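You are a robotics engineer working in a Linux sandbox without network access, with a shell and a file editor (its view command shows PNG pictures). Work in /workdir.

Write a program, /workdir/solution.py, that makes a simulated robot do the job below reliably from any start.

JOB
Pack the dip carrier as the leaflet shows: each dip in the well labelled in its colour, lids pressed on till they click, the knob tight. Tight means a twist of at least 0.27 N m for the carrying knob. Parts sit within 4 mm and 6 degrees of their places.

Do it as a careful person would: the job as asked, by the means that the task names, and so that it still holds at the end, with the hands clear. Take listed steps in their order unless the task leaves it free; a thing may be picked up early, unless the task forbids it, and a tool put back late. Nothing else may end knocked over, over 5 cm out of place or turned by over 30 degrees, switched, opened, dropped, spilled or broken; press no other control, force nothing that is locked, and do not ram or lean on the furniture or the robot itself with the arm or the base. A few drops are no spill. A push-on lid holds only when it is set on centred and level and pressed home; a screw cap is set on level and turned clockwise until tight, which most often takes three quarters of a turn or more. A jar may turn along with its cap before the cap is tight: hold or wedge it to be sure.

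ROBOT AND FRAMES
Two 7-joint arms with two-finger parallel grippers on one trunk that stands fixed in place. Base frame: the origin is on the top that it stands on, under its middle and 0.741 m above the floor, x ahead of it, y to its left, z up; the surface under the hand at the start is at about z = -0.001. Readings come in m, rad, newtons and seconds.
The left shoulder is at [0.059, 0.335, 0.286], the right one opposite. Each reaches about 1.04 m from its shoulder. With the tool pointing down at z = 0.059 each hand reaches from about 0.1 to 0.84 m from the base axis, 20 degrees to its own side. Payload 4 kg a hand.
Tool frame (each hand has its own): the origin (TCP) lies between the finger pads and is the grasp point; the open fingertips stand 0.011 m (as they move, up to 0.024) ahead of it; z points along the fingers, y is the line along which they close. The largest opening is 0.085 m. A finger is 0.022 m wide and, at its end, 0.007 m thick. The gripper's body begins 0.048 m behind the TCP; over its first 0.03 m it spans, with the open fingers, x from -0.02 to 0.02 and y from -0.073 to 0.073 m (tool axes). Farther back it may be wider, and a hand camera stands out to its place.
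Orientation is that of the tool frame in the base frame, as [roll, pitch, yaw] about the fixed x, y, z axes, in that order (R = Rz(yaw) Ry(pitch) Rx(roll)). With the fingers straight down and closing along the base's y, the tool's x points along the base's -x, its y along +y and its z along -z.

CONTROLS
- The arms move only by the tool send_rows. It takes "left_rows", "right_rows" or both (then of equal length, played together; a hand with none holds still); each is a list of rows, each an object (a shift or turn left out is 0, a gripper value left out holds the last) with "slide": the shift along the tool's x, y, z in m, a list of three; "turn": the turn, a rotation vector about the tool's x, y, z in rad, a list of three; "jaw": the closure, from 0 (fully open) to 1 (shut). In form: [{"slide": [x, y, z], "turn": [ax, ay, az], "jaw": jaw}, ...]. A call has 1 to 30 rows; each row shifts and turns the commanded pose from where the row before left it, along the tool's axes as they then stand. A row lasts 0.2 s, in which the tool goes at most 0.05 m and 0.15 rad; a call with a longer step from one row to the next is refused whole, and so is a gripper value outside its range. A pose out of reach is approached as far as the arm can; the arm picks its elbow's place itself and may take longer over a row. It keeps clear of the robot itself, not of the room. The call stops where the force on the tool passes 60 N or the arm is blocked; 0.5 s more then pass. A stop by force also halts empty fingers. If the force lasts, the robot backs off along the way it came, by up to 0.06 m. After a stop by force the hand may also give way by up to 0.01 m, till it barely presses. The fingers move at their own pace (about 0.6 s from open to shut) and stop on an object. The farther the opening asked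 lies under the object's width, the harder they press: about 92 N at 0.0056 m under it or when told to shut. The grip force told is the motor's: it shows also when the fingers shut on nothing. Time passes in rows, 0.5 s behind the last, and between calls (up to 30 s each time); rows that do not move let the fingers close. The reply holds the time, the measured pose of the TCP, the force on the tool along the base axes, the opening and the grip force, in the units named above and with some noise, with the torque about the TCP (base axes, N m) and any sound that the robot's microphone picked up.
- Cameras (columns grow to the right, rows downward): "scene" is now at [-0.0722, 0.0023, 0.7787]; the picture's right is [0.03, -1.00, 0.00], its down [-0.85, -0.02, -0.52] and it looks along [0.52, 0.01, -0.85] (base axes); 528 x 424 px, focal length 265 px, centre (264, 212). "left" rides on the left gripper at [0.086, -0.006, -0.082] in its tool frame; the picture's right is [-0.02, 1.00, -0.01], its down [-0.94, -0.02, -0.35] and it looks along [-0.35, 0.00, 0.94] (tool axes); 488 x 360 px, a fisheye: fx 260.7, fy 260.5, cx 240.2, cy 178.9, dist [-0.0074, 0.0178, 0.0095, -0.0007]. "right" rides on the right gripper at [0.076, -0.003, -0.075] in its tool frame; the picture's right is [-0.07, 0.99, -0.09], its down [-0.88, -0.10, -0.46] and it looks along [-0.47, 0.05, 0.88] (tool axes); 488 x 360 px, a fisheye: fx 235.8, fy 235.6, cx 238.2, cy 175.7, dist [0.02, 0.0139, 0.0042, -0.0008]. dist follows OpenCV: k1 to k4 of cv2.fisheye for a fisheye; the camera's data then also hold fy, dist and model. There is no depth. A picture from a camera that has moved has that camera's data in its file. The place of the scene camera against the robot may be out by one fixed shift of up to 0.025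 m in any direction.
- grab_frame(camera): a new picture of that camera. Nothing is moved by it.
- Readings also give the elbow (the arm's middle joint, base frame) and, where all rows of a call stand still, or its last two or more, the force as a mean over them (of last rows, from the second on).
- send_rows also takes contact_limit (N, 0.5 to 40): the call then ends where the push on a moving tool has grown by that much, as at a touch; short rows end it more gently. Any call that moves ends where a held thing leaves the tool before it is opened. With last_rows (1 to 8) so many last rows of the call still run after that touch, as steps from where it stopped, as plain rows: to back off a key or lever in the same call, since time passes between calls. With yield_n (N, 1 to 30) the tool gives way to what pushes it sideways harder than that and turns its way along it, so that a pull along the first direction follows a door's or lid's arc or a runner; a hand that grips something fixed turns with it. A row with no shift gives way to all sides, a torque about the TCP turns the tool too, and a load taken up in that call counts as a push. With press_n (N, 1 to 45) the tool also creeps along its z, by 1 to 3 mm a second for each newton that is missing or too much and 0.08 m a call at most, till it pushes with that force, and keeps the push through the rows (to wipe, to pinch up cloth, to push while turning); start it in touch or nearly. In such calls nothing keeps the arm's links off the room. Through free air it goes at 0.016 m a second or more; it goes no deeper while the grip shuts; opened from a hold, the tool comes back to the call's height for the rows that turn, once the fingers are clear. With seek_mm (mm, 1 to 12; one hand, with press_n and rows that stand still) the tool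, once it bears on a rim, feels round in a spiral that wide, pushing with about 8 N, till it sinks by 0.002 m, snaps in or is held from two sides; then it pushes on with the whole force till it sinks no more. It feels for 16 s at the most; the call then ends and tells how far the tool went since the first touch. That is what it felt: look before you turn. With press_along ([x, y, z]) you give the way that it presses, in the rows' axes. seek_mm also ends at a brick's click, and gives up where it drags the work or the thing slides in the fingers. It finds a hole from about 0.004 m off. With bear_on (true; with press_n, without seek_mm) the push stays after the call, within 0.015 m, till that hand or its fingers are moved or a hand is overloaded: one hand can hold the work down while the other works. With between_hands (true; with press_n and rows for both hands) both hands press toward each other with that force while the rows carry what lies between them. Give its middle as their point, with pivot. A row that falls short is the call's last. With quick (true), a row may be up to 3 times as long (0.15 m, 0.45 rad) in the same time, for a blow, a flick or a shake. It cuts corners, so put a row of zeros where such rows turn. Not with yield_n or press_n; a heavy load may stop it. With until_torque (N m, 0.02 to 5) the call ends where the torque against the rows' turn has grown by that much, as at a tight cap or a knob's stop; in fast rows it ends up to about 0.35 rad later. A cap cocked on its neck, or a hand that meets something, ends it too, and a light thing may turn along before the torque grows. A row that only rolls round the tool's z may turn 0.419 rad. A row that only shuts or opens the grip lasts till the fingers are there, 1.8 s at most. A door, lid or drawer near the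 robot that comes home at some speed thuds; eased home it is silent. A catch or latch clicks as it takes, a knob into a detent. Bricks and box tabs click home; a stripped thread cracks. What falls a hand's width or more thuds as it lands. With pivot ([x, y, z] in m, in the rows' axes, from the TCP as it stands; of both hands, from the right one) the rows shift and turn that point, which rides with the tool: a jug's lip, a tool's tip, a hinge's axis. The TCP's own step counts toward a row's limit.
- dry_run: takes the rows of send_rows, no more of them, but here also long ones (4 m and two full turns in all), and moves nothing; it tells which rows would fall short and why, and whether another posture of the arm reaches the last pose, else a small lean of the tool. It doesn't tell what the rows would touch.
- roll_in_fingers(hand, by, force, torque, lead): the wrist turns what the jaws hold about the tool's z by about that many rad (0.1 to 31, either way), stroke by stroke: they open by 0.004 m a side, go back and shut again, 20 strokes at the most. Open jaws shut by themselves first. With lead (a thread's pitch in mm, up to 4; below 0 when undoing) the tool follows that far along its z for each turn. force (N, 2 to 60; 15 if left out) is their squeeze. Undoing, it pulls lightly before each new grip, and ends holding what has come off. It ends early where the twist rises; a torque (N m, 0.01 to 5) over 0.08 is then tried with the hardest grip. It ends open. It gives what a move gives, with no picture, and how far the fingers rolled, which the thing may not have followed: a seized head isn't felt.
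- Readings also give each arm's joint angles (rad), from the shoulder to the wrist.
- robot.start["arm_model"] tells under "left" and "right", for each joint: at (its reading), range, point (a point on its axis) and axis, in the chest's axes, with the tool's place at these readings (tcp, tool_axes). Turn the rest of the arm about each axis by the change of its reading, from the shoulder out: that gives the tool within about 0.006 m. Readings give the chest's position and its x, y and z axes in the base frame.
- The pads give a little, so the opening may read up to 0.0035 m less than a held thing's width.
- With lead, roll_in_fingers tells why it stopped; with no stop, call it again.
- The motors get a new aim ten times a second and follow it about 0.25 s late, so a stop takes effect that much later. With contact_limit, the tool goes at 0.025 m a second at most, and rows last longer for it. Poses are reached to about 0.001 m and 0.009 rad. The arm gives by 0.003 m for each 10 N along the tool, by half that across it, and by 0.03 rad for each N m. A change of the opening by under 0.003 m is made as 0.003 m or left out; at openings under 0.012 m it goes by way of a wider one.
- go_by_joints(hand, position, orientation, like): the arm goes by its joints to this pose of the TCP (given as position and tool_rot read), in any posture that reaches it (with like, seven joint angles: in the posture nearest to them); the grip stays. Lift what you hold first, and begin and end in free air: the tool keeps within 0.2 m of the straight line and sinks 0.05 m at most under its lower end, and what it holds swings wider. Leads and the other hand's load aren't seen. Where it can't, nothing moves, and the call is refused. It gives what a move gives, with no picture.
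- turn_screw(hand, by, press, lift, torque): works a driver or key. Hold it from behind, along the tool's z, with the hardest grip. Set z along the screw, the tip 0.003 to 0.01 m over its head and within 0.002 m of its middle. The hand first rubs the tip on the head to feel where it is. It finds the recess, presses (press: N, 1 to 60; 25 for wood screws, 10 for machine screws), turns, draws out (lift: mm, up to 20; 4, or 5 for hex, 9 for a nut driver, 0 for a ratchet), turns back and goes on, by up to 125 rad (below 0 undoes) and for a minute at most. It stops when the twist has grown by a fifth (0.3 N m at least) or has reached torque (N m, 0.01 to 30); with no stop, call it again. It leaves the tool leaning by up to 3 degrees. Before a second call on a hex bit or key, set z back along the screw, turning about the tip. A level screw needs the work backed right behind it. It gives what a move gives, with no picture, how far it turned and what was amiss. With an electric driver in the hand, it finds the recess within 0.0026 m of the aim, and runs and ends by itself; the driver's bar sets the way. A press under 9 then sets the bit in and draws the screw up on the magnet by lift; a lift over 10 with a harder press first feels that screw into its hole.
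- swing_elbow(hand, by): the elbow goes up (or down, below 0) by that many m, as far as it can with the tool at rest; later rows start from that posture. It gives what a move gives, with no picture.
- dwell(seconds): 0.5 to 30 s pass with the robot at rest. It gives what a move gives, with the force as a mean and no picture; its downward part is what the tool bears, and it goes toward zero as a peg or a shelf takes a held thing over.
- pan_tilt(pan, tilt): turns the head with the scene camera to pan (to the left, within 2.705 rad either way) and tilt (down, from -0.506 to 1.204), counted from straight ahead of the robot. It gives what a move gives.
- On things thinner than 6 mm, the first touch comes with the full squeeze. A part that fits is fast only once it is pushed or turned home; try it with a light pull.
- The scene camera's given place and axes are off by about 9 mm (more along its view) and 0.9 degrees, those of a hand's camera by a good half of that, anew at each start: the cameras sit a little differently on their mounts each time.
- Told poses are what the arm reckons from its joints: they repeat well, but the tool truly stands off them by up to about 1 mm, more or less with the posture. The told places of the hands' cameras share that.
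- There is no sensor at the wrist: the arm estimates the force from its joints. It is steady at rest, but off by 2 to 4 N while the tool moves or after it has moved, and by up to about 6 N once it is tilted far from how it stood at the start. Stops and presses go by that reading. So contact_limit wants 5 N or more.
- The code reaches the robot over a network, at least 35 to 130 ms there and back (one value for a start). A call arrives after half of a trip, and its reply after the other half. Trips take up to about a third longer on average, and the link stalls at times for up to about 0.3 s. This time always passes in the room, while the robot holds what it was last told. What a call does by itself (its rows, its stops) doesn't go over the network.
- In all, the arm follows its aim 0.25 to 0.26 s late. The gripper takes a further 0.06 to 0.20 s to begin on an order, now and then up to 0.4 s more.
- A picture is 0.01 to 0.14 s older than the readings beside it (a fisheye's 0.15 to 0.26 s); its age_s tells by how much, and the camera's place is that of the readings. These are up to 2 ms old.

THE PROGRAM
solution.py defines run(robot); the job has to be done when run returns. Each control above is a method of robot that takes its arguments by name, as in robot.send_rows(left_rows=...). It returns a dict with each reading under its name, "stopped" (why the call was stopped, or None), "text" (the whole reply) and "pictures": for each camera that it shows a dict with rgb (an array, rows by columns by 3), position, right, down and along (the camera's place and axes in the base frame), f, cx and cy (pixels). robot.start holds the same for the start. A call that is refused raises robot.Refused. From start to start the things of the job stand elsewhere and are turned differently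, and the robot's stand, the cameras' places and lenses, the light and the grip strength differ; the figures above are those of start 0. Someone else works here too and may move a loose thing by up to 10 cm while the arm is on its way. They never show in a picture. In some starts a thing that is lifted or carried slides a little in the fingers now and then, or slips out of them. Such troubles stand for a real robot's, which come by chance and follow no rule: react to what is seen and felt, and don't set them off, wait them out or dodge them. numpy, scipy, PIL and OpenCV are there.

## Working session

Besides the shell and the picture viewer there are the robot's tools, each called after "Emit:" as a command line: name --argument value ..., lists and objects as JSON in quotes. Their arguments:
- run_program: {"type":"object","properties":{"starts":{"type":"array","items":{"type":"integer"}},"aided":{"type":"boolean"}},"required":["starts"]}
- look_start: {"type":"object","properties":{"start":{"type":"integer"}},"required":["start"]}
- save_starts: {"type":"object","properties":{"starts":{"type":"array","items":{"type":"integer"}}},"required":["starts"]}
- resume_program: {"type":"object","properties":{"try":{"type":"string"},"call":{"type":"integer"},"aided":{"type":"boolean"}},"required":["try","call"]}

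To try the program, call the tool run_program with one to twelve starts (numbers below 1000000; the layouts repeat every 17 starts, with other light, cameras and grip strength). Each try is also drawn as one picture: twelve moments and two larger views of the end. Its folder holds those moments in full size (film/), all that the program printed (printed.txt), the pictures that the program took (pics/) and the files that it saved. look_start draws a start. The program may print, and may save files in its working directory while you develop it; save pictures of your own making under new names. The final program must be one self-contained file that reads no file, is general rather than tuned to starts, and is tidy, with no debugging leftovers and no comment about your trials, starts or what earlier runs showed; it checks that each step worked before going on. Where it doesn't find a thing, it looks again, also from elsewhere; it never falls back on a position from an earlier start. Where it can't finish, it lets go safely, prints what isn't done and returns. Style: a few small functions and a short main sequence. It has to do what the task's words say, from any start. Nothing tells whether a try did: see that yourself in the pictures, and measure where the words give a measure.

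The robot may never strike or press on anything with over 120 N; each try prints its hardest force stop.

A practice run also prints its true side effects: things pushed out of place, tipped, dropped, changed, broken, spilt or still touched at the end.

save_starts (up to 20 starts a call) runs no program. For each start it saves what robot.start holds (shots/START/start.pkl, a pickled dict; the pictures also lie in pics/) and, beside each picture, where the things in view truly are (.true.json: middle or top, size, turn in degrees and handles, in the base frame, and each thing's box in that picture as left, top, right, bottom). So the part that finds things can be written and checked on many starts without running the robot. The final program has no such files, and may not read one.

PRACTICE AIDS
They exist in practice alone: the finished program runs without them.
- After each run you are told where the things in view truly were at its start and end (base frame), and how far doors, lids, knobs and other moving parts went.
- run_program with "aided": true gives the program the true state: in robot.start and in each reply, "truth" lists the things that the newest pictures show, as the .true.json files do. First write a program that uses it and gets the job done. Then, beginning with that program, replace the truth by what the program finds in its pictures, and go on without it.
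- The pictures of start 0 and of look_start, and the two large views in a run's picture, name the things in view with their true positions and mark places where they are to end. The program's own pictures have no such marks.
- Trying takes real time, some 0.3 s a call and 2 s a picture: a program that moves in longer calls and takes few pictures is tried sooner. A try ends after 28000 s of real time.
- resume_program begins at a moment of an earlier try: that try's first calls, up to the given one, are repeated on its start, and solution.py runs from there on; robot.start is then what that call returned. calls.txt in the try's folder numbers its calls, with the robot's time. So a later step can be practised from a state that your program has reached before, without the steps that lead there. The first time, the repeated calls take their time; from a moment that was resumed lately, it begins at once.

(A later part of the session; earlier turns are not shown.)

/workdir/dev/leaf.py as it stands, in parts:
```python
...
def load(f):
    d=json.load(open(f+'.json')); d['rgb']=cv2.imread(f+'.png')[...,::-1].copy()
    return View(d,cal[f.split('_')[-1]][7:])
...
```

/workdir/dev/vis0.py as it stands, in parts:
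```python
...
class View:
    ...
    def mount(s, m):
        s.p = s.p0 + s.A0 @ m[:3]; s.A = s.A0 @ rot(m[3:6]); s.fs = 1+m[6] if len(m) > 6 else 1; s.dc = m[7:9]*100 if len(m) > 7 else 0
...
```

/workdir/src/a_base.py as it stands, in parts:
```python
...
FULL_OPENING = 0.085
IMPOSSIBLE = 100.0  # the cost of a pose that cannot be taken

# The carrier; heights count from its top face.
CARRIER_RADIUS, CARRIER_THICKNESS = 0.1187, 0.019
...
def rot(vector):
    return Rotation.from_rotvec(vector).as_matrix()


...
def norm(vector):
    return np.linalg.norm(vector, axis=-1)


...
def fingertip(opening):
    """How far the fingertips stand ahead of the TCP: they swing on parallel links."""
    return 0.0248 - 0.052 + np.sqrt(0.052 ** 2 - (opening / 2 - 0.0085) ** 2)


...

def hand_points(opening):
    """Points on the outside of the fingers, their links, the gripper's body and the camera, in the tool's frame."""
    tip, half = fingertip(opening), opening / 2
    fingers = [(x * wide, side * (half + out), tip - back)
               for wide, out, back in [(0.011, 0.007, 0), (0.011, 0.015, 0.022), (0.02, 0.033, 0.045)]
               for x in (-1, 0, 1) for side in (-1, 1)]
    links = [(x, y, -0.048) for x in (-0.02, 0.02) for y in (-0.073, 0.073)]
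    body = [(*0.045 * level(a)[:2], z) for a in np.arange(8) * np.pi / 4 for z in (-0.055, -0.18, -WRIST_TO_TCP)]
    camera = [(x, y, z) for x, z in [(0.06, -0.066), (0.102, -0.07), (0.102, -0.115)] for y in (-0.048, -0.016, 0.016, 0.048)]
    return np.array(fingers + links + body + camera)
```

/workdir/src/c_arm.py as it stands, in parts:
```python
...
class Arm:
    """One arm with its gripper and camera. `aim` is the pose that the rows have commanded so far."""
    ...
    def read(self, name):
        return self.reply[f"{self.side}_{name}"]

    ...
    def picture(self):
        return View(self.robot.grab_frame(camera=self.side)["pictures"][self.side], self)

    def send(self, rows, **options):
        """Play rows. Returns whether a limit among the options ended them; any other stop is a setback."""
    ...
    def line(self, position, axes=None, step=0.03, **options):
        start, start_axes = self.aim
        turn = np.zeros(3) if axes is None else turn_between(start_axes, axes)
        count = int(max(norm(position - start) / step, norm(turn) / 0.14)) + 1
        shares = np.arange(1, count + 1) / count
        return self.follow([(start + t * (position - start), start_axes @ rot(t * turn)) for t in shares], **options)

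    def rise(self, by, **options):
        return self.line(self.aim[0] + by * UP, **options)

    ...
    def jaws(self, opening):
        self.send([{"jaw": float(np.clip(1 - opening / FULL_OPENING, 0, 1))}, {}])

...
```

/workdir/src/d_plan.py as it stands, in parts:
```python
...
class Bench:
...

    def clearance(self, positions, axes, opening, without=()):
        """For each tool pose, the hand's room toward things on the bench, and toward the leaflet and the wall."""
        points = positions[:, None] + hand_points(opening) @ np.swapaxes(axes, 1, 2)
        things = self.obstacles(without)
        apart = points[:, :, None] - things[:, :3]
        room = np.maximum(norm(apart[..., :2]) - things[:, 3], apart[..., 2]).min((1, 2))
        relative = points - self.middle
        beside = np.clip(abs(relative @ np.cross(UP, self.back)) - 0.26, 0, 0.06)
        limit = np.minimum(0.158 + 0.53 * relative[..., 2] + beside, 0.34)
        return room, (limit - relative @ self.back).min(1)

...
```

```bash
cd /workdir; cut -c1-240 runs/014_start21/printed.txt | head -60; echo; cut -c1-240 runs/014_start26/printed.txt | head -40; cut -c1-240 runs/014_start29/printed.txt | head -10;  cut -c1-240 runs/014_start39/printed.txt | head -8
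```

```text
14 parts
garlic dip r 0.35 tilt 0 lean -0.0 cost 0.0 0.0
   [109] ['heard: crack', 'stopped in row 2 (left hand): the held thing left the tool; the commanded pose is now the measured one']
SETBACK garlic dip hover dip stopped in row 2 (left hand): the held thing left the tool; the commanded pose is now the measured one [-0.065, 0.56, 0.023, 2.157, -0.037, 0.424, 0.508]
{'name': 'garlic dip', 'centre': [0.412, 0.356, 0.019], 'size': [0.051, 0.051, 0.037], 'yaw': -66.0, 'tilt': 0, 'foot_top_z': [0.001, 0.038]}
garlic dip r 0.35 tilt 0 lean -0.0 cost 0.0 0.0
   down 0.0250 w 0.0474/0.0504 f 0 inhand [-158.  -160.5   71.7] 0 err [-0.3 -0.1 -0.3] seat -6.0 end [  6.7 254.3   3.1] 0 el 0.60
herb dip r 0.33 tilt 0 lean -0.0 cost 0.0 0.0
   [149] ['heard: crack', 'stopped in row 2 (left hand): the held thing left the tool; the commanded pose is now the measured one']
SETBACK herb dip hover dip stopped in row 2 (left hand): the held thing left the tool; the commanded pose is now the measured one [0.33, 0.531, -0.042, 2.243, 0.049, 0.374, -0.016]
{'name': 'herb dip', 'centre': [0.363, 0.213, 0.019], 'size': [0.051, 0.051, 0.037], 'yaw': -111.0, 'tilt': 0, 'foot_top_z': [0.001, 0.038]}
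herb dip r 0.33 tilt 0 lean -0.0 cost 0.0 0.0
   down 0.0250 w 0.0474/0.0504 f 0 inhand [-157.6 -154.4   71.5] 0 err [ 0.4 -0.1  0.1] seat -6.0 end [  0.3 250.7   3.1] 0 el 0.53
curry dip r 0.31 tilt 0 lean -0.0 cost 0.0 0.0
   [192] ['heard: crack', 'stopped in row 2 (left hand): the held thing left the tool; the commanded pose is now the measured one']
SETBACK curry dip hover dip stopped in row 2 (left hand): the held thing left the tool; the commanded pose is now the measured one [-0.304, 0.531, 0.087, 2.318, -0.159, 0.298, 0.134]
{'name': 'curry dip', 'centre': [0.345, 0.439, 0.01], 'size': [0.051, 0.051, 0.037], 'yaw': 119.0, 'tilt': 0, 'foot_top_z': [-0.009, 0.028]}
curry dip r 0.31 tilt 0 lean -0.0 cost 0.0 0.0
   [216] ['left hand out of reach, approached as far as the arm can: row 10 (row 10: joint 4 at its end (1 is at the shoulder); short by 0.02 m and 0.0 rad)']
SETBACK curry dip over dip left hand out of reach, approached as far as the arm can: row 10 (row 10: joint 4 at its end (1 is at the shoulder); short by 0.02 m and 0.0 rad) [0.983, 1.318, -0.068, 0.042, 0.068, 1.78, -0.333]
{'name': 'curry dip', 'centre': [0.345, 0.439, 0.01], 'size': [0.051, 0.051, 0.037], 'yaw': 119.0, 'tilt': 0, 'foot_top_z': [-0.009, 0.028]}
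curry dip r 0.31 tilt 0 lean -0.0 cost 0.0 0.0
   [245] ['left hand out of reach, approached as far as the arm can: row 10 (row 10: joint 4 at its end (1 is at the shoulder); short by 0.018 m and 0.0 rad)']
SETBACK curry dip over dip left hand out of reach, approached as far as the arm can: row 10 (row 10: joint 4 at its end (1 is at the shoulder); short by 0.018 m and 0.0 rad) [0.986, 1.323, -0.047, 0.019, 0.051, 1.796, -0.332]
{'name': 'curry dip', 'centre': [0.345, 0.439, 0.01], 'size': [0.051, 0.051, 0.037], 'yaw': 119.0, 'tilt': 0, 'foot_top_z': [-0.009, 0.028]}
chili dip r 0.23 tilt 0 lean -0.1 cost 0.7 0.4
   down 0.0250 w 0.0481/0.0504 f 10 inhand [ 0.6 -0.4  1.1] 0 err [-0.  -0.3  0. ] seat 0.5 end [ 0.7 -0.3  0.1] 0 el 0.64
barbecue dip r 0.19 tilt 19 lean -0.1 cost 1.2 0.6
   down 0.0250 w 0.0485/0.0504 f 7 inhand [-0.  -0.6  0.3] 0 err [ 0.5  0.5 -0.8] seat 0.3 end [0.9 0.6 0.1] 0 el 0.59
mustard dip r 0.17 tilt 0 lean -0.3 cost 1.5 2.0
   down 0.0250 w 0.0477/0.0504 f 9 inhand [-0.5 -0.5  0.4] 0 err [0.2 0.1 0.3] seat 0.3 end [1.1 0.4 0.1] 0 el 0.57
lid r 0.45 tilt 0 lean -0.0 cost 0.0 0.8
   down 0.0250 w 0.0570/0.0567 f 30 inhand [ 0.   0.4 -0.1] 1 err [-0.7  0.   0.1] seat -0.3 end [ 0.   0.  -0.3] 0 el 0.51
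   [384] ['heard: snap']
   pressed 3 [-0.7, -4.2, 20.7] True
lid r 0.34 tilt 12 lean 0.1 cost 0.7 0.4
   down 0.0250 w 0.0570/0.0567 f 30 inhand [-1.   0.1 -0.9] 1 err [-0.4 -0.3 -0.2] seat -0.4 end [ 0.  -1.  -0.3] 0 el 0.52
   [427] ['heard: snap']
   pressed 4 [-2.3, -6.3, 32.2] True
lid r 0.34 tilt 0 lean -0.0 cost 0.0 0.1
   down 0.0250 w 0.0573/0.0567 f 31 inhand [-0.5  0.3 -0.3] 0 err [ 0.2 -0.4  0. ] seat 3.1 end [0.  0.  3.7] 0 el 0.44
   [466] ['heard: snap']
   pressed 4 [-0.7, -4.8, 22.8] True
lid r 0.32 tilt 0 lean -0.0 cost 0.0 0.8
   [491] ['right hand out of reach, approached as far as the arm can: row 14 (row 14: joint 4 at its end (1 is at the shoulder); short by 0.021 m and 0.0 rad)']
SETBACK lid over lid right hand out of reach, approached as far as the arm can: row 14 (row 14: joint 4 at its end (1 is at the shoulder); short by 0.021 m and 0.0 rad) [1.115, 1.384, -0.916, 0.112, 0.904, 1.679, -0.552]
{'name': 'dip lid', 'centre': [0.357, 0.333, 0.085], 'size': [0.057, 0.057, 0.01], 'yaw': 92.0, 'tilt': 1, 'foot_top_z': [0.079, 0.09]}
   [498] ['heard: thud']
MOVED lid close lid [-0.089  0.018  0.   ] 0
SETBACK lid close lid moved [-0.578, 0.586, -1.154, 2.32, 0.838, 0.754, -0.923]
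{'name': 'dip lid', 'centre': [0.287, -0.28, 0.006], 'size': [0.057, 0.057, 0.01], 'yaw': -105.0, 'tilt': 0, 'foot_top_z': [0.001, 0.011]}
lid r 0.23 tilt 0 lean -0.1 cost 0.8 0.4
   [523] ['right hand out of reach, approached as far as the arm can: row 13 (row 13: joint 4 at its end (1 is at the shoulder); short by 0.025 m and 0.0 rad)']
SETBACK lid over lid right hand out of reach, approached as far as the arm can: row 13 (row 13: joint 4 at its end (1 is at the shoulder); short by 0.025 m and 0.0 rad) [1.079, 1.389, -0.848, 0.089, 0.778, 1.768, -0.628]
{'name': 'dip lid', 'centre': [0.361, 0.302, 0.084], 'size': [0.057, 0.057, 0.01], 'yaw': -82.0, 'tilt': 0, 'foot_top_z': [0.078, 0.089]}
lid r 0.23 tilt 0 lean -0.1 cost 0.8 0.5
   down 0.0250 w 0.0573/0.0567 f 30 inhand [ 0.2 -0.1  1.8] 0 err [0.4 0.  0.8] seat -0.7 end [ 0.   1.  -0.3] 0 el 0.48
   [564] ['heard: snap']
   pressed 3 [-1.6, -4.7, 20.2] True
MOVED lid close lid [0.027 0.295 0.027] 0

14 parts
garlic dip r 0.39 tilt 0 lean -0.0 cost 0.0 0.0
   down 0.0250 w 0.0505/0.0514 f 6 inhand [-0.5 -0.2  0.7] 0 err [ 0.2 -0.1 -0. ] seat -0.4 end [-0.8 -0.  -0.4] 0 el 0.55
chili dip r 0.38 tilt 0 lean -0.0 cost 0.0 0.1
   down 0.0250 w 0.0505/0.0514 f 6 inhand [-1.2  0.5 -0. ] 0 err [ 0.1  0.2 -0.1] seat -0.7 end [-1.  -0.7 -0.4] 0 el 0.54
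herb dip r 0.35 tilt 0 lean -0.0 cost 0.0 0.0
   down 0.0250 w 0.0505/0.0514 f 7 inhand [-1.3  0.5  0.4] 0 err [-0.3  0.1 -0.1] seat -1.1 end [-1.2  0.  -0.4] 0 el 0.62
curry dip r 0.25 tilt 0 lean -0.0 cost 1.2 0.1
   down 0.0250 w 0.0505/0.0514 f 7 inhand [-0.4  0.4  0.9] 0 err [-0.  -0.4 -0.1] seat -0.3 end [-0.  -1.3 -0.4] 0 el 0.62
mustard dip r 0.22 tilt 0 lean -0.1 cost 1.1 0.6
   down 0.0250 w 0.0505/0.0514 f 6 inhand [0.5 0.4 0.3] 1 err [-0.5 -0.2 -0.4] seat -0.6 end [-0.2 -0.7 -0.4] 0 el 0.56
barbecue dip r 0.16 tilt 0 lean -0.4 cost 1.6 2.1
   down 0.0250 w 0.0502/0.0514 f 6 inhand [0.2 0.4 0.2] 0 err [-0.2 -0.4  0. ] seat -1.2 end [-0.8 -0.3 -0.4] 0 el 0.48
lid r 0.72 tilt 0 lean 0.2 cost 0.8 0.9
   down 0.0250 w 0.0581/0.0578 f 16 inhand [0.1 0.2 0.5] 0 err [ 0.5  0.3 -0.4] seat -0.7 end [ 0.   0.  -1.2] 0 el 0.65
   [330] ['heard: snap']
   pressed 3 [0.0, -1.4, 19.1] True
lid r 0.64 tilt 0 lean -0.0 cost 0.0 1.0
   down 0.0250 w 0.0581/0.0578 f 16 inhand [ 0.5 -0.3 -1.1] 0 err [-0.1 -0.1  0.5] seat -1.6 end [ 1.   0.  -1.2] 0 el 0.62
   [370] ['heard: snap']
   pressed 3 [-2.3, -1.7, 17.6] True
lid r 0.62 tilt 0 lean -0.1 cost 0.4 0.5
   [389] ['stopped in row 7 (right hand): the held thing left the tool; the commanded pose is now the measured one']
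SETBACK lid over lid stopped in row 7 (right hand): the held thing left the tool; the commanded pose is now the measured one [0.258, 0.867, 0.421, 1.07, -0.312, 1.36, 0.201]
{'name': 'dip lid', 'centre': [0.663, -0.319, 0.013], 'size': [0.058, 0.058, 0.01], 'yaw': -73.0, 'tilt': 0, 'foot_top_z': [0.008, 0.019]}
MOVED lid close lid [-0.018  0.078  0.   ] 0
SETBACK lid close lid moved [0.18, 0.841, 0.414, 1.276, -0.346, 1.094, 0.272]
{'name': 'dip lid', 'centre': [0.663, -0.319, 0.013], 'size': [0.058, 0.058, 0.01], 'yaw': -73.0, 'tilt': 0, 'foot_top_z': [0.008, 0.019]}
lid r 0.60 tilt 0 lean -0.1 cost 0.4 0.5
   down 0.0250 w 0.0581/0.0578 f 17 inhand [ 0.4 -0.1  0.2] 0 err [-0.4  0.1  0.2] seat -1.2 end [ 0.   0.  -1.2] 0 el 0.62
   [429] ['heard: snap']
   pressed 3 [-1.6, -0.1, 19.8] True
lid r 0.55 tilt 0 lean -0.0 cost 0.0 0.8
   down 0.0250 w 0.0581/0.0578 f 17 inhand [ 0.4  0.7 -1.4] 1 err [ 0.2 -0.2 -0.5] seat -0.5 end [ 0.   1.  -1.2] 0 el 0.66
   [465] ['heard: snap']
   pressed 3 [-3.4, -3.4, 21.2] True
lid r 0.52 tilt 0 lean -0.0 cost 0.0 1.0
   down 0.0250 w 0.0581/0.0578 f 16 inhand [-0.2  0.4 -1. ] 1 err [-0.1 -0.1 -0.4] seat -1.8 end [ 1.   0.  -1.2] 0 el 0.67
   [502] ['heard: snap']
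   pressed 3 [-1.4, -1.0, 23.4] True
14 parts
herb dip r 0.54 tilt 0 lean -0.0 cost 0.0 0.0
   down 0.0250 w 0.0493/0.0506 f 7 inhand [ 1.  -0.3 -0.5] 0 err [-0.5 -0.5  0.1] seat -0.8 end [0.7 0.1 0. ] 0 el 0.64
barbecue dip r 0.44 tilt 0 lean -0.0 cost 0.0 0.0
   down 0.0250 w 0.0486/0.0506 f 7 inhand [ 0.3 -0.6 -0.5] 0 err [-0.7  0.6  0.4] seat -1.4 end [0.1 0.  0. ] 0 el 0.59
mustard dip r 0.41 tilt 0 lean -0.0 cost 0.0 0.1
   down 0.0250 w 0.0493/0.0506 f 7 inhand [-0.8 -0.5  0.6] 0 err [-0.2 -0.4 -0.2] seat 0.2 end [-0.1 -0.   0. ] 0 el 0.64
curry dip r 0.35 tilt 0 lean -0.0 cost 0.0 0.8
   down 0.0250 w 0.0486/0.0506 f 7 inhand [-0.4  0.2  0.1] 0 err [ 0.1 -0.  -0.2] seat -1.0 end [-0.2  0.1  0. ] 0 el 0.64
chili dip r 0.33 tilt 0 lean -0.0 cost 0.0 0.0
14 parts
curry dip r 0.44 tilt 0 lean -0.0 cost 0.0 0.0
   down 0.0250 w 0.0521/0.0527 f 9 inhand [0.3 0.2 0.2] 0 err [0.3 0.1 0.1] seat -0.8 end [ 0.2 -0.3 -0. ] 0 el 0.65
barbecue dip r 0.40 tilt 0 lean -0.0 cost 0.0 0.1
   down 0.0250 w 0.0515/0.0527 f 8 inhand [-0.2 -0.2 -0.5] 0 err [-0.2 -0.1  0.1] seat -1.6 end [ 0.1 -0.7 -0. ] 0 el 0.64
chili dip r 0.36 tilt 0 lean -0.0 cost 0.0 0.0
   down 0.0250 w 0.0521/0.0527 f 9 inhand [ 0.1 -0.2 -0.7] 0 err [ 0.7  0.4 -0.4] seat -0.5 end [-0.2  0.3 -0. ] 0 el 0.58
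mustard dip r 0.31 tilt 0 lean -0.0 cost 0.0 0.2
```

View /workdir/runs/014_start21/film.png

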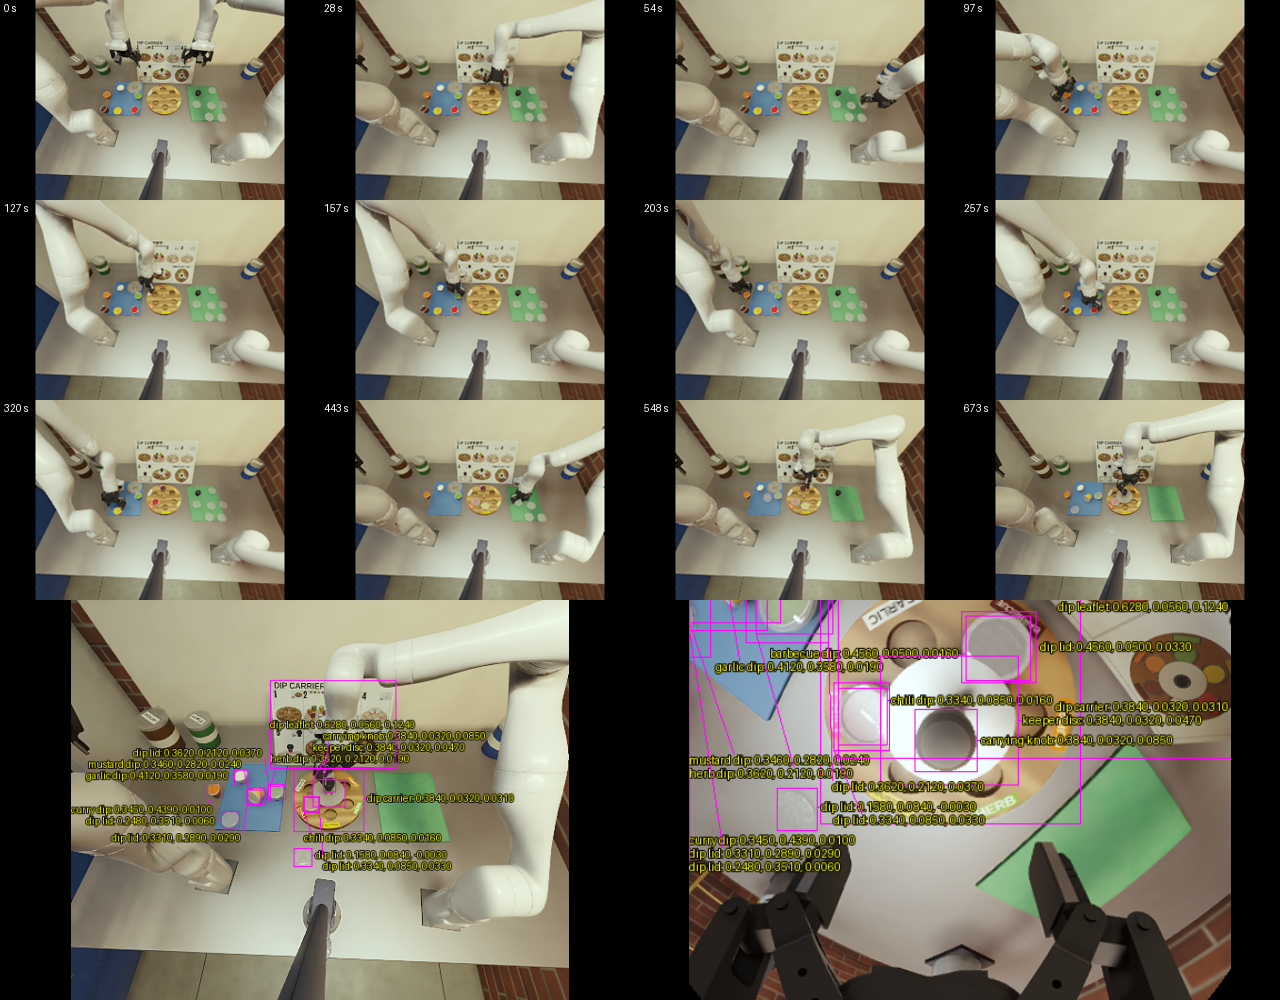

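```bash
cd /workdir && sed -n 55,85p runs/014_start21/calls.txt | cut -c1-200; cat dev/e3.py | head -40
```

```text
55 102.4 s grab_frame
56 104.5 s send_rows
57 104.6 s grab_frame
58 105.8 s send_rows
59 107.7 s send_rows
60 109.2 s send_rows
61 110.8 s send_rows
62 110.9 s grab_frame
63 114.0 s send_rows
64 114.1 s grab_frame
65 115.8 s send_rows
66 115.9 s grab_frame
67 118.0 s send_rows
68 118.1 s grab_frame
69 119.3 s send_rows
70 121.0 s send_rows
71 122.3 s send_rows
72 123.9 s send_rows
73 124.0 s grab_frame
74 126.8 s send_rows
75 126.9 s grab_frame
76 129.8 s send_rows
77 131.0 s send_rows
78 131.1 s grab_frame
79 133.7 s send_rows
80 134.9 s send_rows
81 136.5 s send_rows
82 136.6 s grab_frame
83 140.6 s send_rows
84 140.7 s grab_frame
85 142.4 s send_rows
def J(w): return float(np.clip(1-w/0.085,0,1))
def run(robot):
    b = Bot(robot); S=robot.start
    C=things(S,'dip carrier')[0]; c = np.array(C['centre']); z0=C['foot_top_z'][0]; s=C['size'][0]/0.239; c[2]=z0+0.0185*s
    def park(h):
        a = 0.6 if h=='left' else -0.6
        b.travel(h, b.sh(h)*[1,1,0]+0.33*flat(a)+0.3*UP, tool_axes(a))
    for h in ('left','right'):
        b.move(h, b.pose(h)[0]*[1,1,0]+0.3*UP); park(h)
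    for h in ('right','left'):
        az=b.az(h,c)
        for tw,lean,d in ((-2.4,(0,0),.2),(-2.4,(0,0),.11),(-1.6,(0,-.35),.13),(-0.8,(0,.3),.13),(0,(0,0),.11),(0.8,(0,-.35),.13),(1.6,(0,.3),.13),(2.4,(0,0),.11)):
            R=tool_axes(az+tw,lean)
            b.travel(h, c-d*R[:,2]-0.03*R[:,0], R, rest=2); b.grab(h,'cal')
        if h=='right': park(h)
    h='left'
    R=tool_axes(-1.57)
    b.travel(h,[0.425,0.365,0.12],R)
    b.travel(h,[0.22,0.1,0.12],R)
    for w in (0.085,0.055,0.0):
        b.move(h,[0.22,0.1,z0+0.032],R,jaw=J(w),rest=3); b.state(h,'free')
        b.move(h,[0.22,0.1,z0],R,step=0.002,contact_limit=6); b.state(h,'touch %.3f'%w)
        for i in range(3):
            b.rows(h,[dict(slide=[0,0,-0.001]),{},{},{}]); b.state(h,'  back')
    b.move(h,[0.22,0.1,0.12],R,jaw=0)
    for name,ang in (('herb',150),('curry',210)):
        P=things(S,name+' dip')[0]; p=np.array(P['centre']); p[2]=P['foot_top_z'][1]
        R=tool_axes(2.2) if name=='herb' else tool_axes(0.8)
        b.travel(h,p+0.08*UP,R,jaw=0); b.move(h,p+0.045*UP,R,rest=2); b.grab(h,'pot')
        b.move(h,p+0.008*UP,R,jaw=J(0.062),step=0.01,rest=2); b.grab(h,'pot'); b.state(h,'at')
        for w in ((0.050,0.0465,0.043) if name=='herb' else (0.045,)):
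            b.rows(h,[dict(jaw=J(w)),{},{}]); b.state(h,'grip %.4f'%w)
        b.move(h,p+0.09*UP,R,step=0.02,rest=2); b.state(h,'lift'); v=b.grab(h,'held'); print(things(v,name+' dip'))
        a=np.radians(C['yaw']+ang); q=c+0.07*s*flat(a); R=tool_axes(a+np.pi/2 if name=='herb' else a-np.pi/2)
        b.travel(h,q+0.115*UP,R,step=0.02) if 0 else b.travel(h,q+0.115*UP,R)
        b.move(h,q+0.05*UP,R,step=0.02,rest=2); v=b.grab(h,'over'); print(things(v,name+' dip')); b.state(h,'over')
        b.move(h,q+0.015*UP,R,step=0.002,contact_limit=6); b.state(h,'seat'); v=b.grab(h,'seat'); print(things(v,name+' dip'))
        b.rows(h,[dict(jaw=J(0.062))]); b.move(h,q+0.07*UP,R,rest=2); v=b.grab(h,'placed'); print(things(v,name+' dip'),q)
        b.move(h,q+0.115*UP,R)
    park(h)
```

```bash
cd /workdir && cat > dev/e9.py <<'E'

def run(robot):
    a=Arm(robot,'left'); W=0.0504; home=a.aim
    def info(tag):
        o=robot.grab_frame(camera='left'); t=[t for t in o['truth'] if t['name']=='garlic dip']
        print(tag,'w %.4f f %.1f'%(a.read('grip_width'),a.read('gripper_force')),a.heard,t and (t[0]['centre'],t[0]['tilt']),a.read('force')); a.heard=''
    for d in (-0.0005,0.0,0.0005,0.001,0.0015,0.002,0.0025,0.003,0.0035):
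        try:
            a.jaws(W-d); a.send([{}]*3); info('d %.4f'%d)
            a.rise(0.008,step=0.004,settle=True); info('    up')
            a.line(*home,step=0.004,settle=True)
        except Setback as e:
            print('SB',e); info('   '); a.line(*home,step=0.004,settle=True)
        a.jaws(W+0.008)
E
cat src/a_base.py src/c_arm.py dev/e9.py > solution.py
```

```text
(no output)
```

Emit:
resume_program --try "014_start21" --call 59 --aided true

```text
start 21: the program ran to its end; ended at 172 s after 63 calls; force stops 0; side effects: the hand isn't clear of dips garlic; picture: runs/015_start21/film.png
truly, at the start (base frame, m): dip carrier middle [0.384, 0.032, 0.031], turned 103.0 degrees; barbecue dip middle [0.233, 0.413, 0.015], turned 52.0 degrees; garlic dip middle [0.412, 0.356, 0.019], turned -66.0 degrees; chili dip middle [0.253, 0.211, 0.019], turned 88.0 degrees; mustard dip middle [0.23, 0.319, 0.019], turned -37.0 degrees; herb dip middle [0.363, 0.213, 0.019], turned -111.0 degrees; curry dip middle [0.345, 0.439, 0.01], turned 119.0 degrees; keeper disc middle [0.455, 0.266, 0.009], turned 104.0 degrees; dip lid middle [0.397, -0.385, 0.002], turned -96.0 degrees; dip lid middle [0.287, -0.28, 0.006], turned -105.0 degrees; dip lid middle [0.293, -0.362, 0.006], turned -108.0 degrees; dip lid middle [0.371, -0.198, 0.006], turned -156.0 degrees; dip lid middle [0.506, -0.313, 0.006], turned -174.0 degrees; dip lid middle [0.376, -0.298, 0.006], turned 62.0 degrees; carrying knob middle [0.455, -0.204, 0.021], turned 28.0 degrees; dip pot board middle [0.359, 0.3, -0.004], turned -83.0 degrees
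truly, at the end (base frame, m): dip carrier middle [0.384, 0.032, 0.031], turned 103.0 degrees; barbecue dip middle [0.233, 0.413, 0.015], turned 52.0 degrees; garlic dip middle [0.412, 0.356, 0.019], turned -66.0 degrees; chili dip middle [0.253, 0.211, 0.019], turned 88.0 degrees; mustard dip middle [0.23, 0.319, 0.019], turned -37.0 degrees; herb dip middle [0.363, 0.213, 0.019], turned -111.0 degrees; curry dip middle [0.345, 0.439, 0.01], turned 119.0 degrees; keeper disc middle [0.455, 0.266, 0.009], turned 104.0 degrees; dip lid middle [0.397, -0.385, 0.002], turned -96.0 degrees; dip lid middle [0.287, -0.28, 0.006], turned -105.0 degrees; dip lid middle [0.293, -0.362, 0.006], turned -108.0 degrees; dip lid middle [0.371, -0.198, 0.006], turned -156.0 degrees; dip lid middle [0.506, -0.313, 0.006], turned -174.0 degrees; dip lid middle [0.376, -0.298, 0.006], turned 62.0 degrees; carrying knob middle [0.455, -0.204, 0.021], turned 28.0 degrees; dip pot board middle [0.359, 0.3, -0.004], turned -83.0 degrees
d -0.0005 w 0.0511 f 0.0  ([0.412, 0.356, 0.019], 0) [-2.5, -0.4, -0.6]
    up w 0.0511 f 0.0  ([0.412, 0.356, 0.019], 0) [-0.3, 1.3, -2.6]
d 0.0000 w 0.0503 f 0.5  ([0.412, 0.356, 0.019], 0) [-1.5, 0.3, -0.7]
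    up w 0.0503 f 0.2  ([0.412, 0.357, 0.027], 0) [-1.4, 0.5, -3.1]
d 0.0005 w 0.0503 f 0.2  ([0.412, 0.356, 0.019], 0) [-1.4, -0.4, -0.7]
    up w 0.0503 f 0.9  ([0.412, 0.356, 0.027], 0) [0.1, -0.1, -0.9]
d 0.0010 w 0.0500 f 1.1  ([0.412, 0.356, 0.019], 0) [-0.3, -1.3, -0.6]
    up w 0.0500 f 1.8  ([0.412, 0.356, 0.027], 0) [0.6, 0.6, -3.4]
d 0.0015 w 0.0500 f 1.0  ([0.412, 0.356, 0.019], 0) [0.2, -0.5, 0.1]
    up w 0.0500 f 1.2  ([0.412, 0.356, 0.027], 0) [0.1, -0.6, -2.1]
d 0.0020 w 0.0485 f 7.0  ([0.412, 0.356, 0.019], 0) [-0.2, -0.4, 1.9]
    up w 0.0485 f 7.6  ([0.412, 0.356, 0.027], 0) [-0.4, -0.9, -2.7]
d 0.0025 w 0.0488 f 4.6  ([0.412, 0.356, 0.019], 0) [0.0, -0.1, 0.2]
    up w 0.0488 f 5.1  ([0.412, 0.356, 0.028], 0) [-0.6, 0.8, -1.1]
d 0.0030 w 0.0488 f 6.1  ([0.412, 0.357, 0.019], 0) [1.1, 1.2, 1.5]
    up w 0.0488 f 5.7  ([0.412, 0.357, 0.027], 0) [0.1, -1.0, -2.9]
d 0.0035 w 0.0488 f 6.3  ([0.412, 0.356, 0.019], 0) [-1.5, -0.5, 0.6]
    up w 0.0488 f 6.7  ([0.412, 0.356, 0.026], 0) [-1.5, -1.0, -1.0]
```

```bash
cd /workdir && cat > dev/e9.py <<'E'

def run(robot):
    a=Arm(robot,'left'); W=0.0504; home=a.aim
    a.rise(0.04,settle=True)
    for frm in (0.004,0.008,0.012):
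        out=[]
        for d in np.arange(0,0.0041,0.00025):
            a.jaws(W+frm); a.jaws(W-d); w1=a.read('grip_width'); out.append((w1-(W-d))*1e3)
        print('free from',frm,np.round(out,1))
    out=[]
    for i in range(10):
        a.jaws(W+0.008); a.jaws(W-0.002); out.append((a.read('grip_width')-(W-0.002))*1e3)
    print('repeat',np.round(out,1))
    a.jaws(W+0.012); a.line(*home,step=0.01,settle=True)
    for d in (0.001,0.0015,0.002,0.0025,0.003,0.0035,0.004,0.0045):
      for frm in (0.004,0.012):
        out=[]
        for i in range(4):
            try:
                a.jaws(W+frm); a.jaws(W-d)
            except Setback as e: out.append('SB')
            out.append('%.1f/%.1f%s'%((W-a.read('grip_width'))*1e3,a.read('gripper_force'),a.heard)); a.heard=''
        print(d,frm,out)
E
cat src/a_base.py src/c_arm.py dev/e9.py > solution.py
```

```text
(no output)
```

Emit:
resume_program --try "014_start21" --call 59 --aided true

```text
start 21: the program ran to its end; ended at 429 s after 253 calls; force stops 0; side effects: dips garlic broken; the hand isn't clear of dips garlic; picture: runs/016_start21/film.png
truly, at the start (base frame, m): dip carrier middle [0.384, 0.032, 0.031], turned 103.0 degrees; barbecue dip middle [0.233, 0.413, 0.015], turned 52.0 degrees; garlic dip middle [0.412, 0.356, 0.019], turned -66.0 degrees; chili dip middle [0.253, 0.211, 0.019], turned 88.0 degrees; mustard dip middle [0.23, 0.319, 0.019], turned -37.0 degrees; herb dip middle [0.363, 0.213, 0.019], turned -111.0 degrees; curry dip middle [0.345, 0.439, 0.01], turned 119.0 degrees; keeper disc middle [0.455, 0.266, 0.009], turned 104.0 degrees; dip lid middle [0.397, -0.385, 0.002], turned -96.0 degrees; dip lid middle [0.287, -0.28, 0.006], turned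 -105.0 degrees; dip lid middle [0.293, -0.362, 0.006], turned -108.0 degrees; dip lid middle [0.371, -0.198, 0.006], turned -156.0 degrees; dip lid middle [0.506, -0.313, 0.006], turned -174.0 degrees; dip lid middle [0.376, -0.298, 0.006], turned 62.0 degrees; carrying knob middle [0.455, -0.204, 0.021], turned 28.0 degrees; dip pot board middle [0.359, 0.3, -0.004], turned -83.0 degrees
truly, at the end (base frame, m): dip carrier middle [0.384, 0.032, 0.031], turned 103.0 degrees; barbecue dip middle [0.233, 0.413, 0.015], turned 52.0 degrees; garlic dip middle [0.412, 0.356, 0.019], turned -67.0 degrees; chili dip middle [0.253, 0.211, 0.019], turned 88.0 degrees; mustard dip middle [0.23, 0.319, 0.019], turned -37.0 degrees; herb dip middle [0.363, 0.213, 0.019], turned -111.0 degrees; curry dip middle [0.345, 0.439, 0.01], turned 119.0 degrees; keeper disc middle [0.455, 0.266, 0.009], turned 104.0 degrees; dip lid middle [0.397, -0.385, 0.002], turned -96.0 degrees; dip lid middle [0.287, -0.28, 0.006], turned -105.0 degrees; dip lid middle [0.293, -0.362, 0.006], turned -108.0 degrees; dip lid middle [0.371, -0.198, 0.006], turned -156.0 degrees; dip lid middle [0.506, -0.313, 0.006], turned -174.0 degrees; dip lid middle [0.376, -0.298, 0.006], turned 62.0 degrees; carrying knob middle [0.455, -0.204, 0.021], turned 28.0 degrees; dip pot board middle [0.359, 0.3, -0.004], turned -83.0 degrees
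free from 0.004 [-0.1  0.1  0.4 -0.4 -0.2  0.1  0.3 -0.1  0.1  0.4  0.6  0.9  0.   0.3
  0.5  0.8 -0.2]
free from 0.008 [-0.1  0.1  0.4  0.6 -0.2  0.1  0.3  0.6  0.1  0.4  0.6  0.9  0.   0.3
  0.5  0.8 -0.2]
free from 0.012 [-0.4 -0.1  0.4  0.6 -0.2  0.1  0.3  0.6  0.1  0.4  0.6  0.9  0.   0.3
  0.5  0.8 -0.2]
repeat [ 0.1  0.1  0.1  0.1 -0.3 -0.3 -0.3 -0.3 -0.3 -0.3]
0.001 0.004 ['0.4/1.2', '0.4/1.6', '0.4/0.8', '0.4/0.8']
0.001 0.012 ['0.4/0.3', '0.4/0.8', '0.4/0.0', '0.8/2.0']
0.0015 0.004 ['0.4/1.4', '0.8/2.6', '0.8/2.0', '0.8/1.7']
0.0015 0.012 ['0.4/1.3', '0.8/3.0', '0.8/2.2', '0.8/1.9']
0.002 0.004 ['1.2/2.9', '1.9/7.2', '1.9/7.1', '1.9/7.5']
0.002 0.012 ['1.9/9.0', '1.2/3.5', '1.9/8.0', '1.2/2.9']
0.0025 0.004 ['1.2/4.1', '1.9/8.8', '1.9/7.3', '1.9/8.0']
0.0025 0.012 ['1.9/7.8', 'SB', '1.9/0.1heard: crack', '1.9/0.2', '1.9/0.0']
0.003 0.004 ['3.0/0.0', '3.0/0.0', '3.0/0.0', '3.0/0.1']
0.003 0.012 ['3.0/0.0', '3.0/0.1', '3.0/0.1', '3.0/0.0']
0.0035 0.004 ['3.0/0.0', '3.0/0.0', '3.0/0.0', '3.0/0.1']
0.0035 0.012 ['3.0/0.0', '2.7/0.0', '2.7/0.1', '2.7/0.0']
0.004 0.004 ['4.2/0.0', '4.2/0.0', '4.2/0.0', '4.2/0.1']
0.004 0.012 ['4.2/0.1', '4.2/0.0', '4.2/0.1', '4.2/0.0']
0.0045 0.004 ['4.2/0.2', '4.2/0.1', '4.2/0.2', '4.2/0.0']
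0.0045 0.012 ['4.2/0.0', '4.2/0.1', '4.2/0.1', '4.2/0.1']
```

```bash
cd /workdir && cat > dev/mv.py <<'E'
import sys,cv2,pickle,numpy as np
out,cols,sc=sys.argv[1],int(sys.argv[2]),float(sys.argv[3]); ims=[]
for a in sys.argv[4:]:
    if not a.isdigit(): D=pickle.load(open('runs/%s/views.pkl'%a,'rb')); continue
    d=D[int(a)]; i=cv2.resize(d['rgb'][...,::-1],None,fx=sc,fy=sc,interpolation=cv2.INTER_CUBIC if sc>=1 else cv2.INTER_AREA)
    cv2.putText(i,a+' '+d['tag'],(3,12),0,0.4,(0,255,255),1); ims.append(i)
while len(ims)%cols: ims.append(ims[0]*0)
cv2.imwrite(out,np.vstack([np.hstack(ims[i:i+cols]) for i in range(0,len(ims),cols)]))
E
python3 dev/mv.py pics/m.png 4 0.8 014_start39 2 3 4 7 11 12 22 23 26 28 29 30 31 32 68 70
```

```text
(no output)
```

View /workdir/pics/m.png

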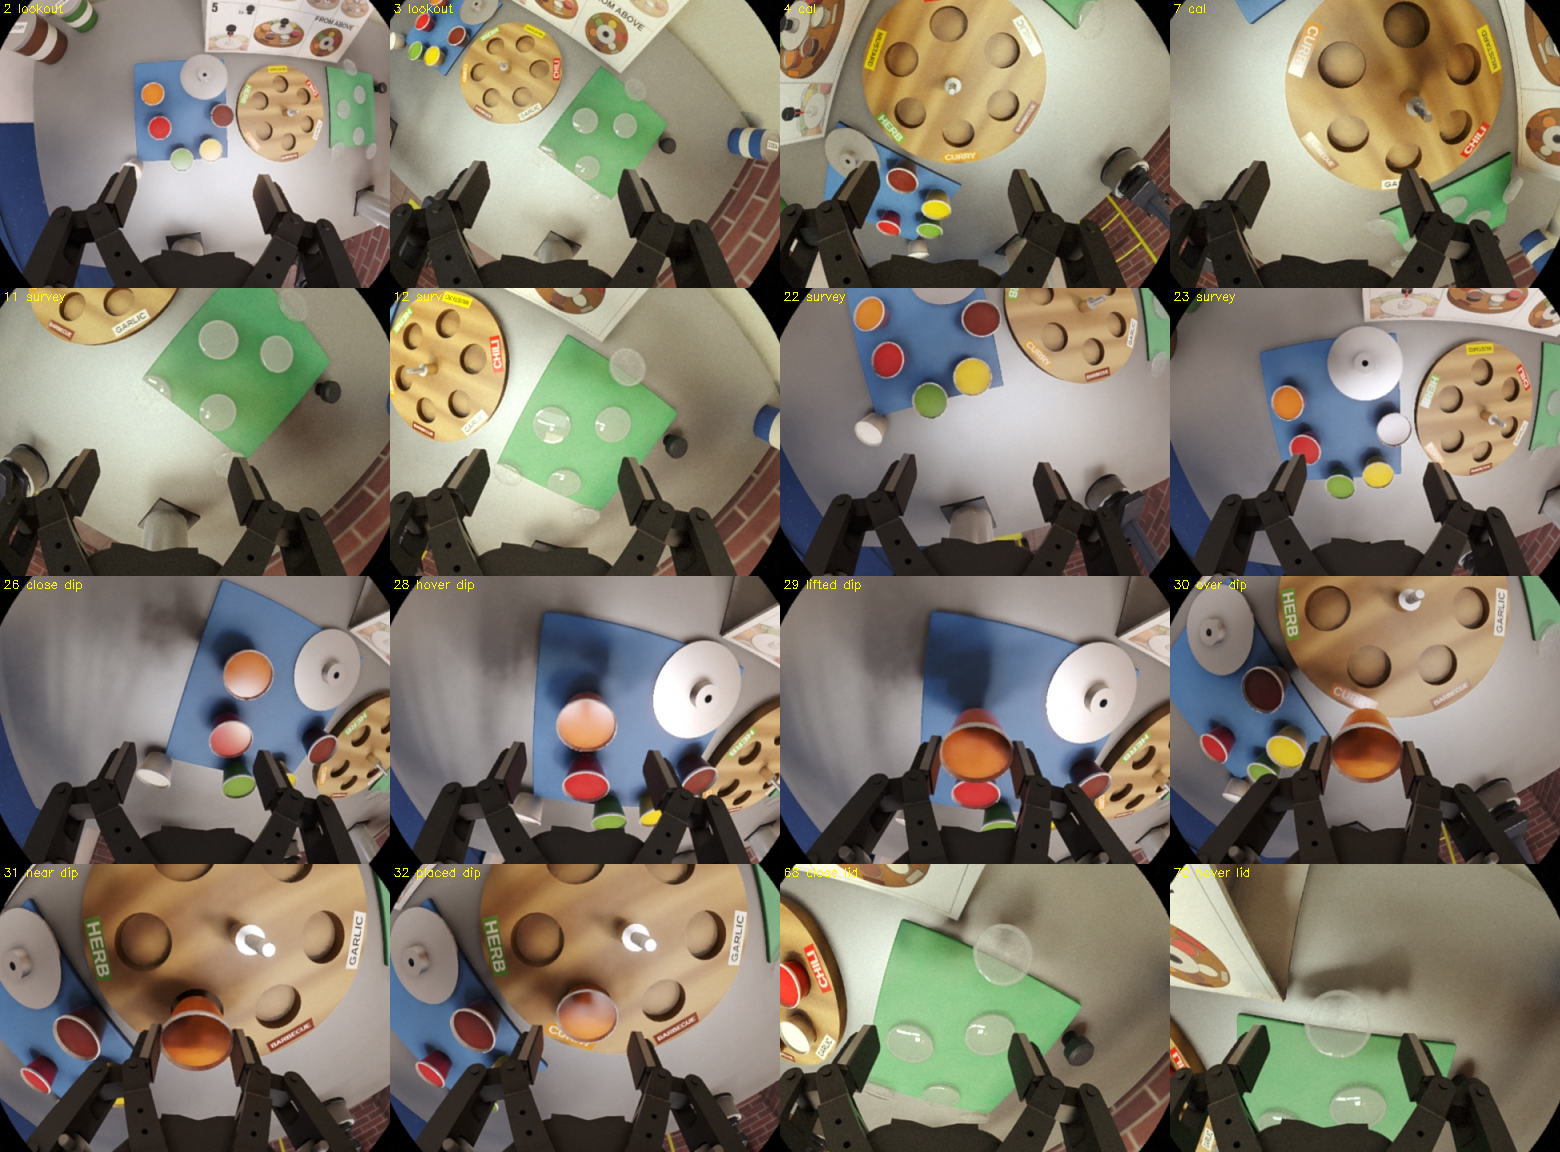

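```bash
cd /workdir && cat > src/b_vision.py <<'E'
# ---------------------------------------------------------------- seeing

class View:
    """A picture of a hand's fisheye camera, and where points of the room fall in it."""

    def __init__(self, picture, arm):
        self.arm, self.picture = arm, picture
        self.rgb = picture["rgb"].astype(np.float32)
        self.tone = np.log(self.rgb + 30)  # shows edges as strongly in the shade as in the light
        self.free = np.zeros(self.rgb.shape[:2], np.float32)
        self.free[4:-4, 4:-4] = 1
        position, axes = arm.pose
        for piece in gripper_pieces(arm.read("grip_width")):
            self.cover(position + piece @ axes.T)

    @property
    def camera(self):
        """The camera's place and axes, corrected for how it really sits on its mount."""
        axes = np.transpose([self.picture[name] for name in ("right", "down", "along")])
        return self.picture["position"] + axes @ self.arm.mount[:3], axes @ rot(self.arm.mount[3:])

    def project(self, points):
        (place, axes), lens = self.camera, self.picture
        rays = (points - place) @ axes
        aside = norm(rays[..., :2]) + 1e-12
        angle = np.arctan2(aside, rays[..., 2])
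        bent = angle * np.polyval([*lens["dist"][::-1], 1], np.minimum(angle, 1.5) ** 2)
        return rays[..., :2] * (bent / aside)[..., None] * (lens["f"], lens["fy"]) + (lens["cx"], lens["cy"])

    def cover(self, points):
        """Disregard what lies behind a convex body."""
        cv2.fillConvexPoly(self.free, cv2.convexHull(self.project(points).round().astype(np.int32)), 0)

    def trace(self, outline):
        """An outline's pixels, and the unit normals there."""
        points, tangents = outline
        pixels, ahead = self.project(np.stack([points, points + 1e-4 * tangents]))
        normals = (ahead - pixels)[:, ::-1] * (1, -1)
        return pixels, normals / norm(normals)[:, None]

    def edges(self, pixels, normals, reach):
        """For each pixel: how far along its normal the clearest edge of that direction lies, and how clear it is."""
        across, along = np.arange(-reach - 1.5, reach + 1.6, 0.5), np.arange(-2, 3)
        offsets = across[:, None] * normals[:, None, None] + along[:, None, None] * (normals[:, None, None, ::-1] * (1, -1))
        patches = sample(self.tone, pixels[:, None, None] + offsets)
        step = norm((patches[:, :, 4:] - patches[:, :, :-4]).mean(1))
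        askew = norm((patches[:, 2:, 2:-2] - patches[:, :-2, 2:-2]).mean(1))
        clear = step ** 2 / (step ** 2 + (3 * askew) ** 2 + FAINT_EDGE ** 2)
        peaks = (step[:, 1:-1] >= step[:, :-2]) & (step[:, 1:-1] > step[:, 2:])
        merit = peaks * (clear * step ** 0.3)[:, 1:-1] * (1 - 0.4 * (across[3:-3] / reach) ** 2)
        each, best = np.arange(len(pixels)), merit.argmax(1)
        before, peak, after = (step[each, best + i] for i in range(3))
        shift = across[best + 3] + np.clip(0.25 * (after - before) / (2 * peak - before - after + 1e-6), -0.25, 0.25)
        return shift, clear[each, best + 1] * peaks[each, best] * sample(self.free, pixels)


def sample(image, pixels):
    """The image's values at any array of pixel positions."""
    rows = pixels.reshape(len(pixels), -1, 2).astype(np.float32)
    values = cv2.remap(image, rows, None, cv2.INTER_LINEAR, borderMode=cv2.BORDER_REPLICATE)
    return values.reshape(pixels.shape[:-1] + image.shape[2:])


E
python3 - <<'E'
p=open('/workdir/src/a_base.py').read()
p=p.replace("IMPOSSIBLE = 100.0  # the cost of a pose that cannot be taken\n","IMPOSSIBLE = 100.0  # the cost of a pose that cannot be taken\nFAINT_EDGE = 0.03   # a step in log brightness that is about as large as the grain\n")
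p=p.replace('''def hand_points(opening):''','''def gripper_pieces(opening):
    """The corners of the convex pieces of the gripper that its camera can see, in the tool's frame."""
    tip, half = fingertip(opening), opening / 2
    pad = [(0.012, half - 0.001, tip), (0.012, half + 0.009, tip), (0.012, half + 0.017, tip - 0.022),
           (0.012, half - 0.001, tip - 0.04), (0.012, half + 0.02, tip - 0.04)]
    links = [(0.02, half, tip - 0.04), (0.02, half + 0.033, tip - 0.04), (0.02, 0.073, -0.06), (0.02, 0.005, -0.07)]
    body = [(0.02, 0.045, -0.06), (0.04, 0.02, -0.06), (0.04, 0.0, -0.06), (0.04, 0.0, -0.09), (0.04, 0.045, -0.09)]
    return [np.array([(end * x, side * y, z) for x, y, z in piece for end in (-1, 1)])
            for piece in (pad, links, body) for side in (-1, 1)]


def hand_points(opening):''')
open('/workdir/src/a_base.py','w').write(p)
E
cat > dev/off.py <<'E'
"""offline harness"""
import pickle,sys,time,os,types
exec(open('/workdir/src/a_base.py').read()+open('/workdir/src/b_vision.py').read())
np.set_printoptions(precision=4, suppress=True, linewidth=200)
class FakeArm:
    def __init__(s,side): s.side=side; s.mount=np.zeros(6)
    def read(s,n): return s.w
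    def view(s,d):
        s.pose=(d['p'],d['R']); s.w=d.get('width',0.085); v=View(d,s); v.d=d; return v
class Run:
    def __init__(s,name,cal=True):
        s.name=name; s.D=pickle.load(open(f'/workdir/runs/{name}/views.pkl','rb')); s.arms={h:FakeArm(h) for h in('left','right')}
        f=f'/workdir/runs/{name}/cal2.pkl'
        if cal and os.path.exists(f):
            s.cal=pickle.load(open(f,'rb'))
            for h in s.arms: s.arms[h].mount=s.cal[h][0]
            s.scale=(s.cal['left'][1][4]+s.cal['right'][1][4])/2
    def v(s,i): v=s.arms[s.D[i]['hand']].view(s.D[i]); v.i=i; return v
    def views(s,tag,hand=None): return [s.v(i) for i,d in enumerate(s.D) if d['tag']==tag and hand in(None,d['hand'])]
def tr(v,name): return [t for t in v.d['truth'] if t['name'].endswith(name)]
RUNS=['013_start19','014_start21','014_start26','014_start29','014_start39']
def mont(ims,cols,out='/workdir/pics/m.png'):
    ims=list(ims)
    while len(ims)%cols: ims.append(ims[0]*0)
    cv2.imwrite(out,np.clip(np.vstack([np.hstack(ims[i:i+cols]) for i in range(0,len(ims),cols)])[...,::-1],0,255).astype(np.uint8))
def crop(v,pt,half=60,sc=3,px=(),text=''):
    c=v.project(np.array(pt,float)); M=np.array([[sc,0,(half-c[0])*sc],[0,sc,(half-c[1])*sc]],float); n=int(2*half*sc)
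    im=cv2.warpAffine(v.d['rgb'],M,(n,n),flags=cv2.INTER_CUBIC)
    for P,col in zip(px,[(255,0,255),(0,255,255),(255,255,0)]):
        for u in ((P-c+half)*sc).round().astype(int):
            if 0<=u.min() and u.max()<n-1: im[u[1]:u[1]+2,u[0]:u[0]+2]=col
    cv2.putText(im,text,(3,12),0,0.4,(255,255,0),1)
    return im
E
python3 - <<'E'
import sys; sys.path.insert(0,'/workdir/dev')
from off import *
R=Run('014_start39'); ims=[]
for i in (2,3,30,72,len(R.D)-4,len(R.D)-11):
    v=R.v(i); im=v.rgb.copy(); im[v.free==0,2]+=70; ims.append(im)
mont(ims,3)
E
```

```text
(no output)
```

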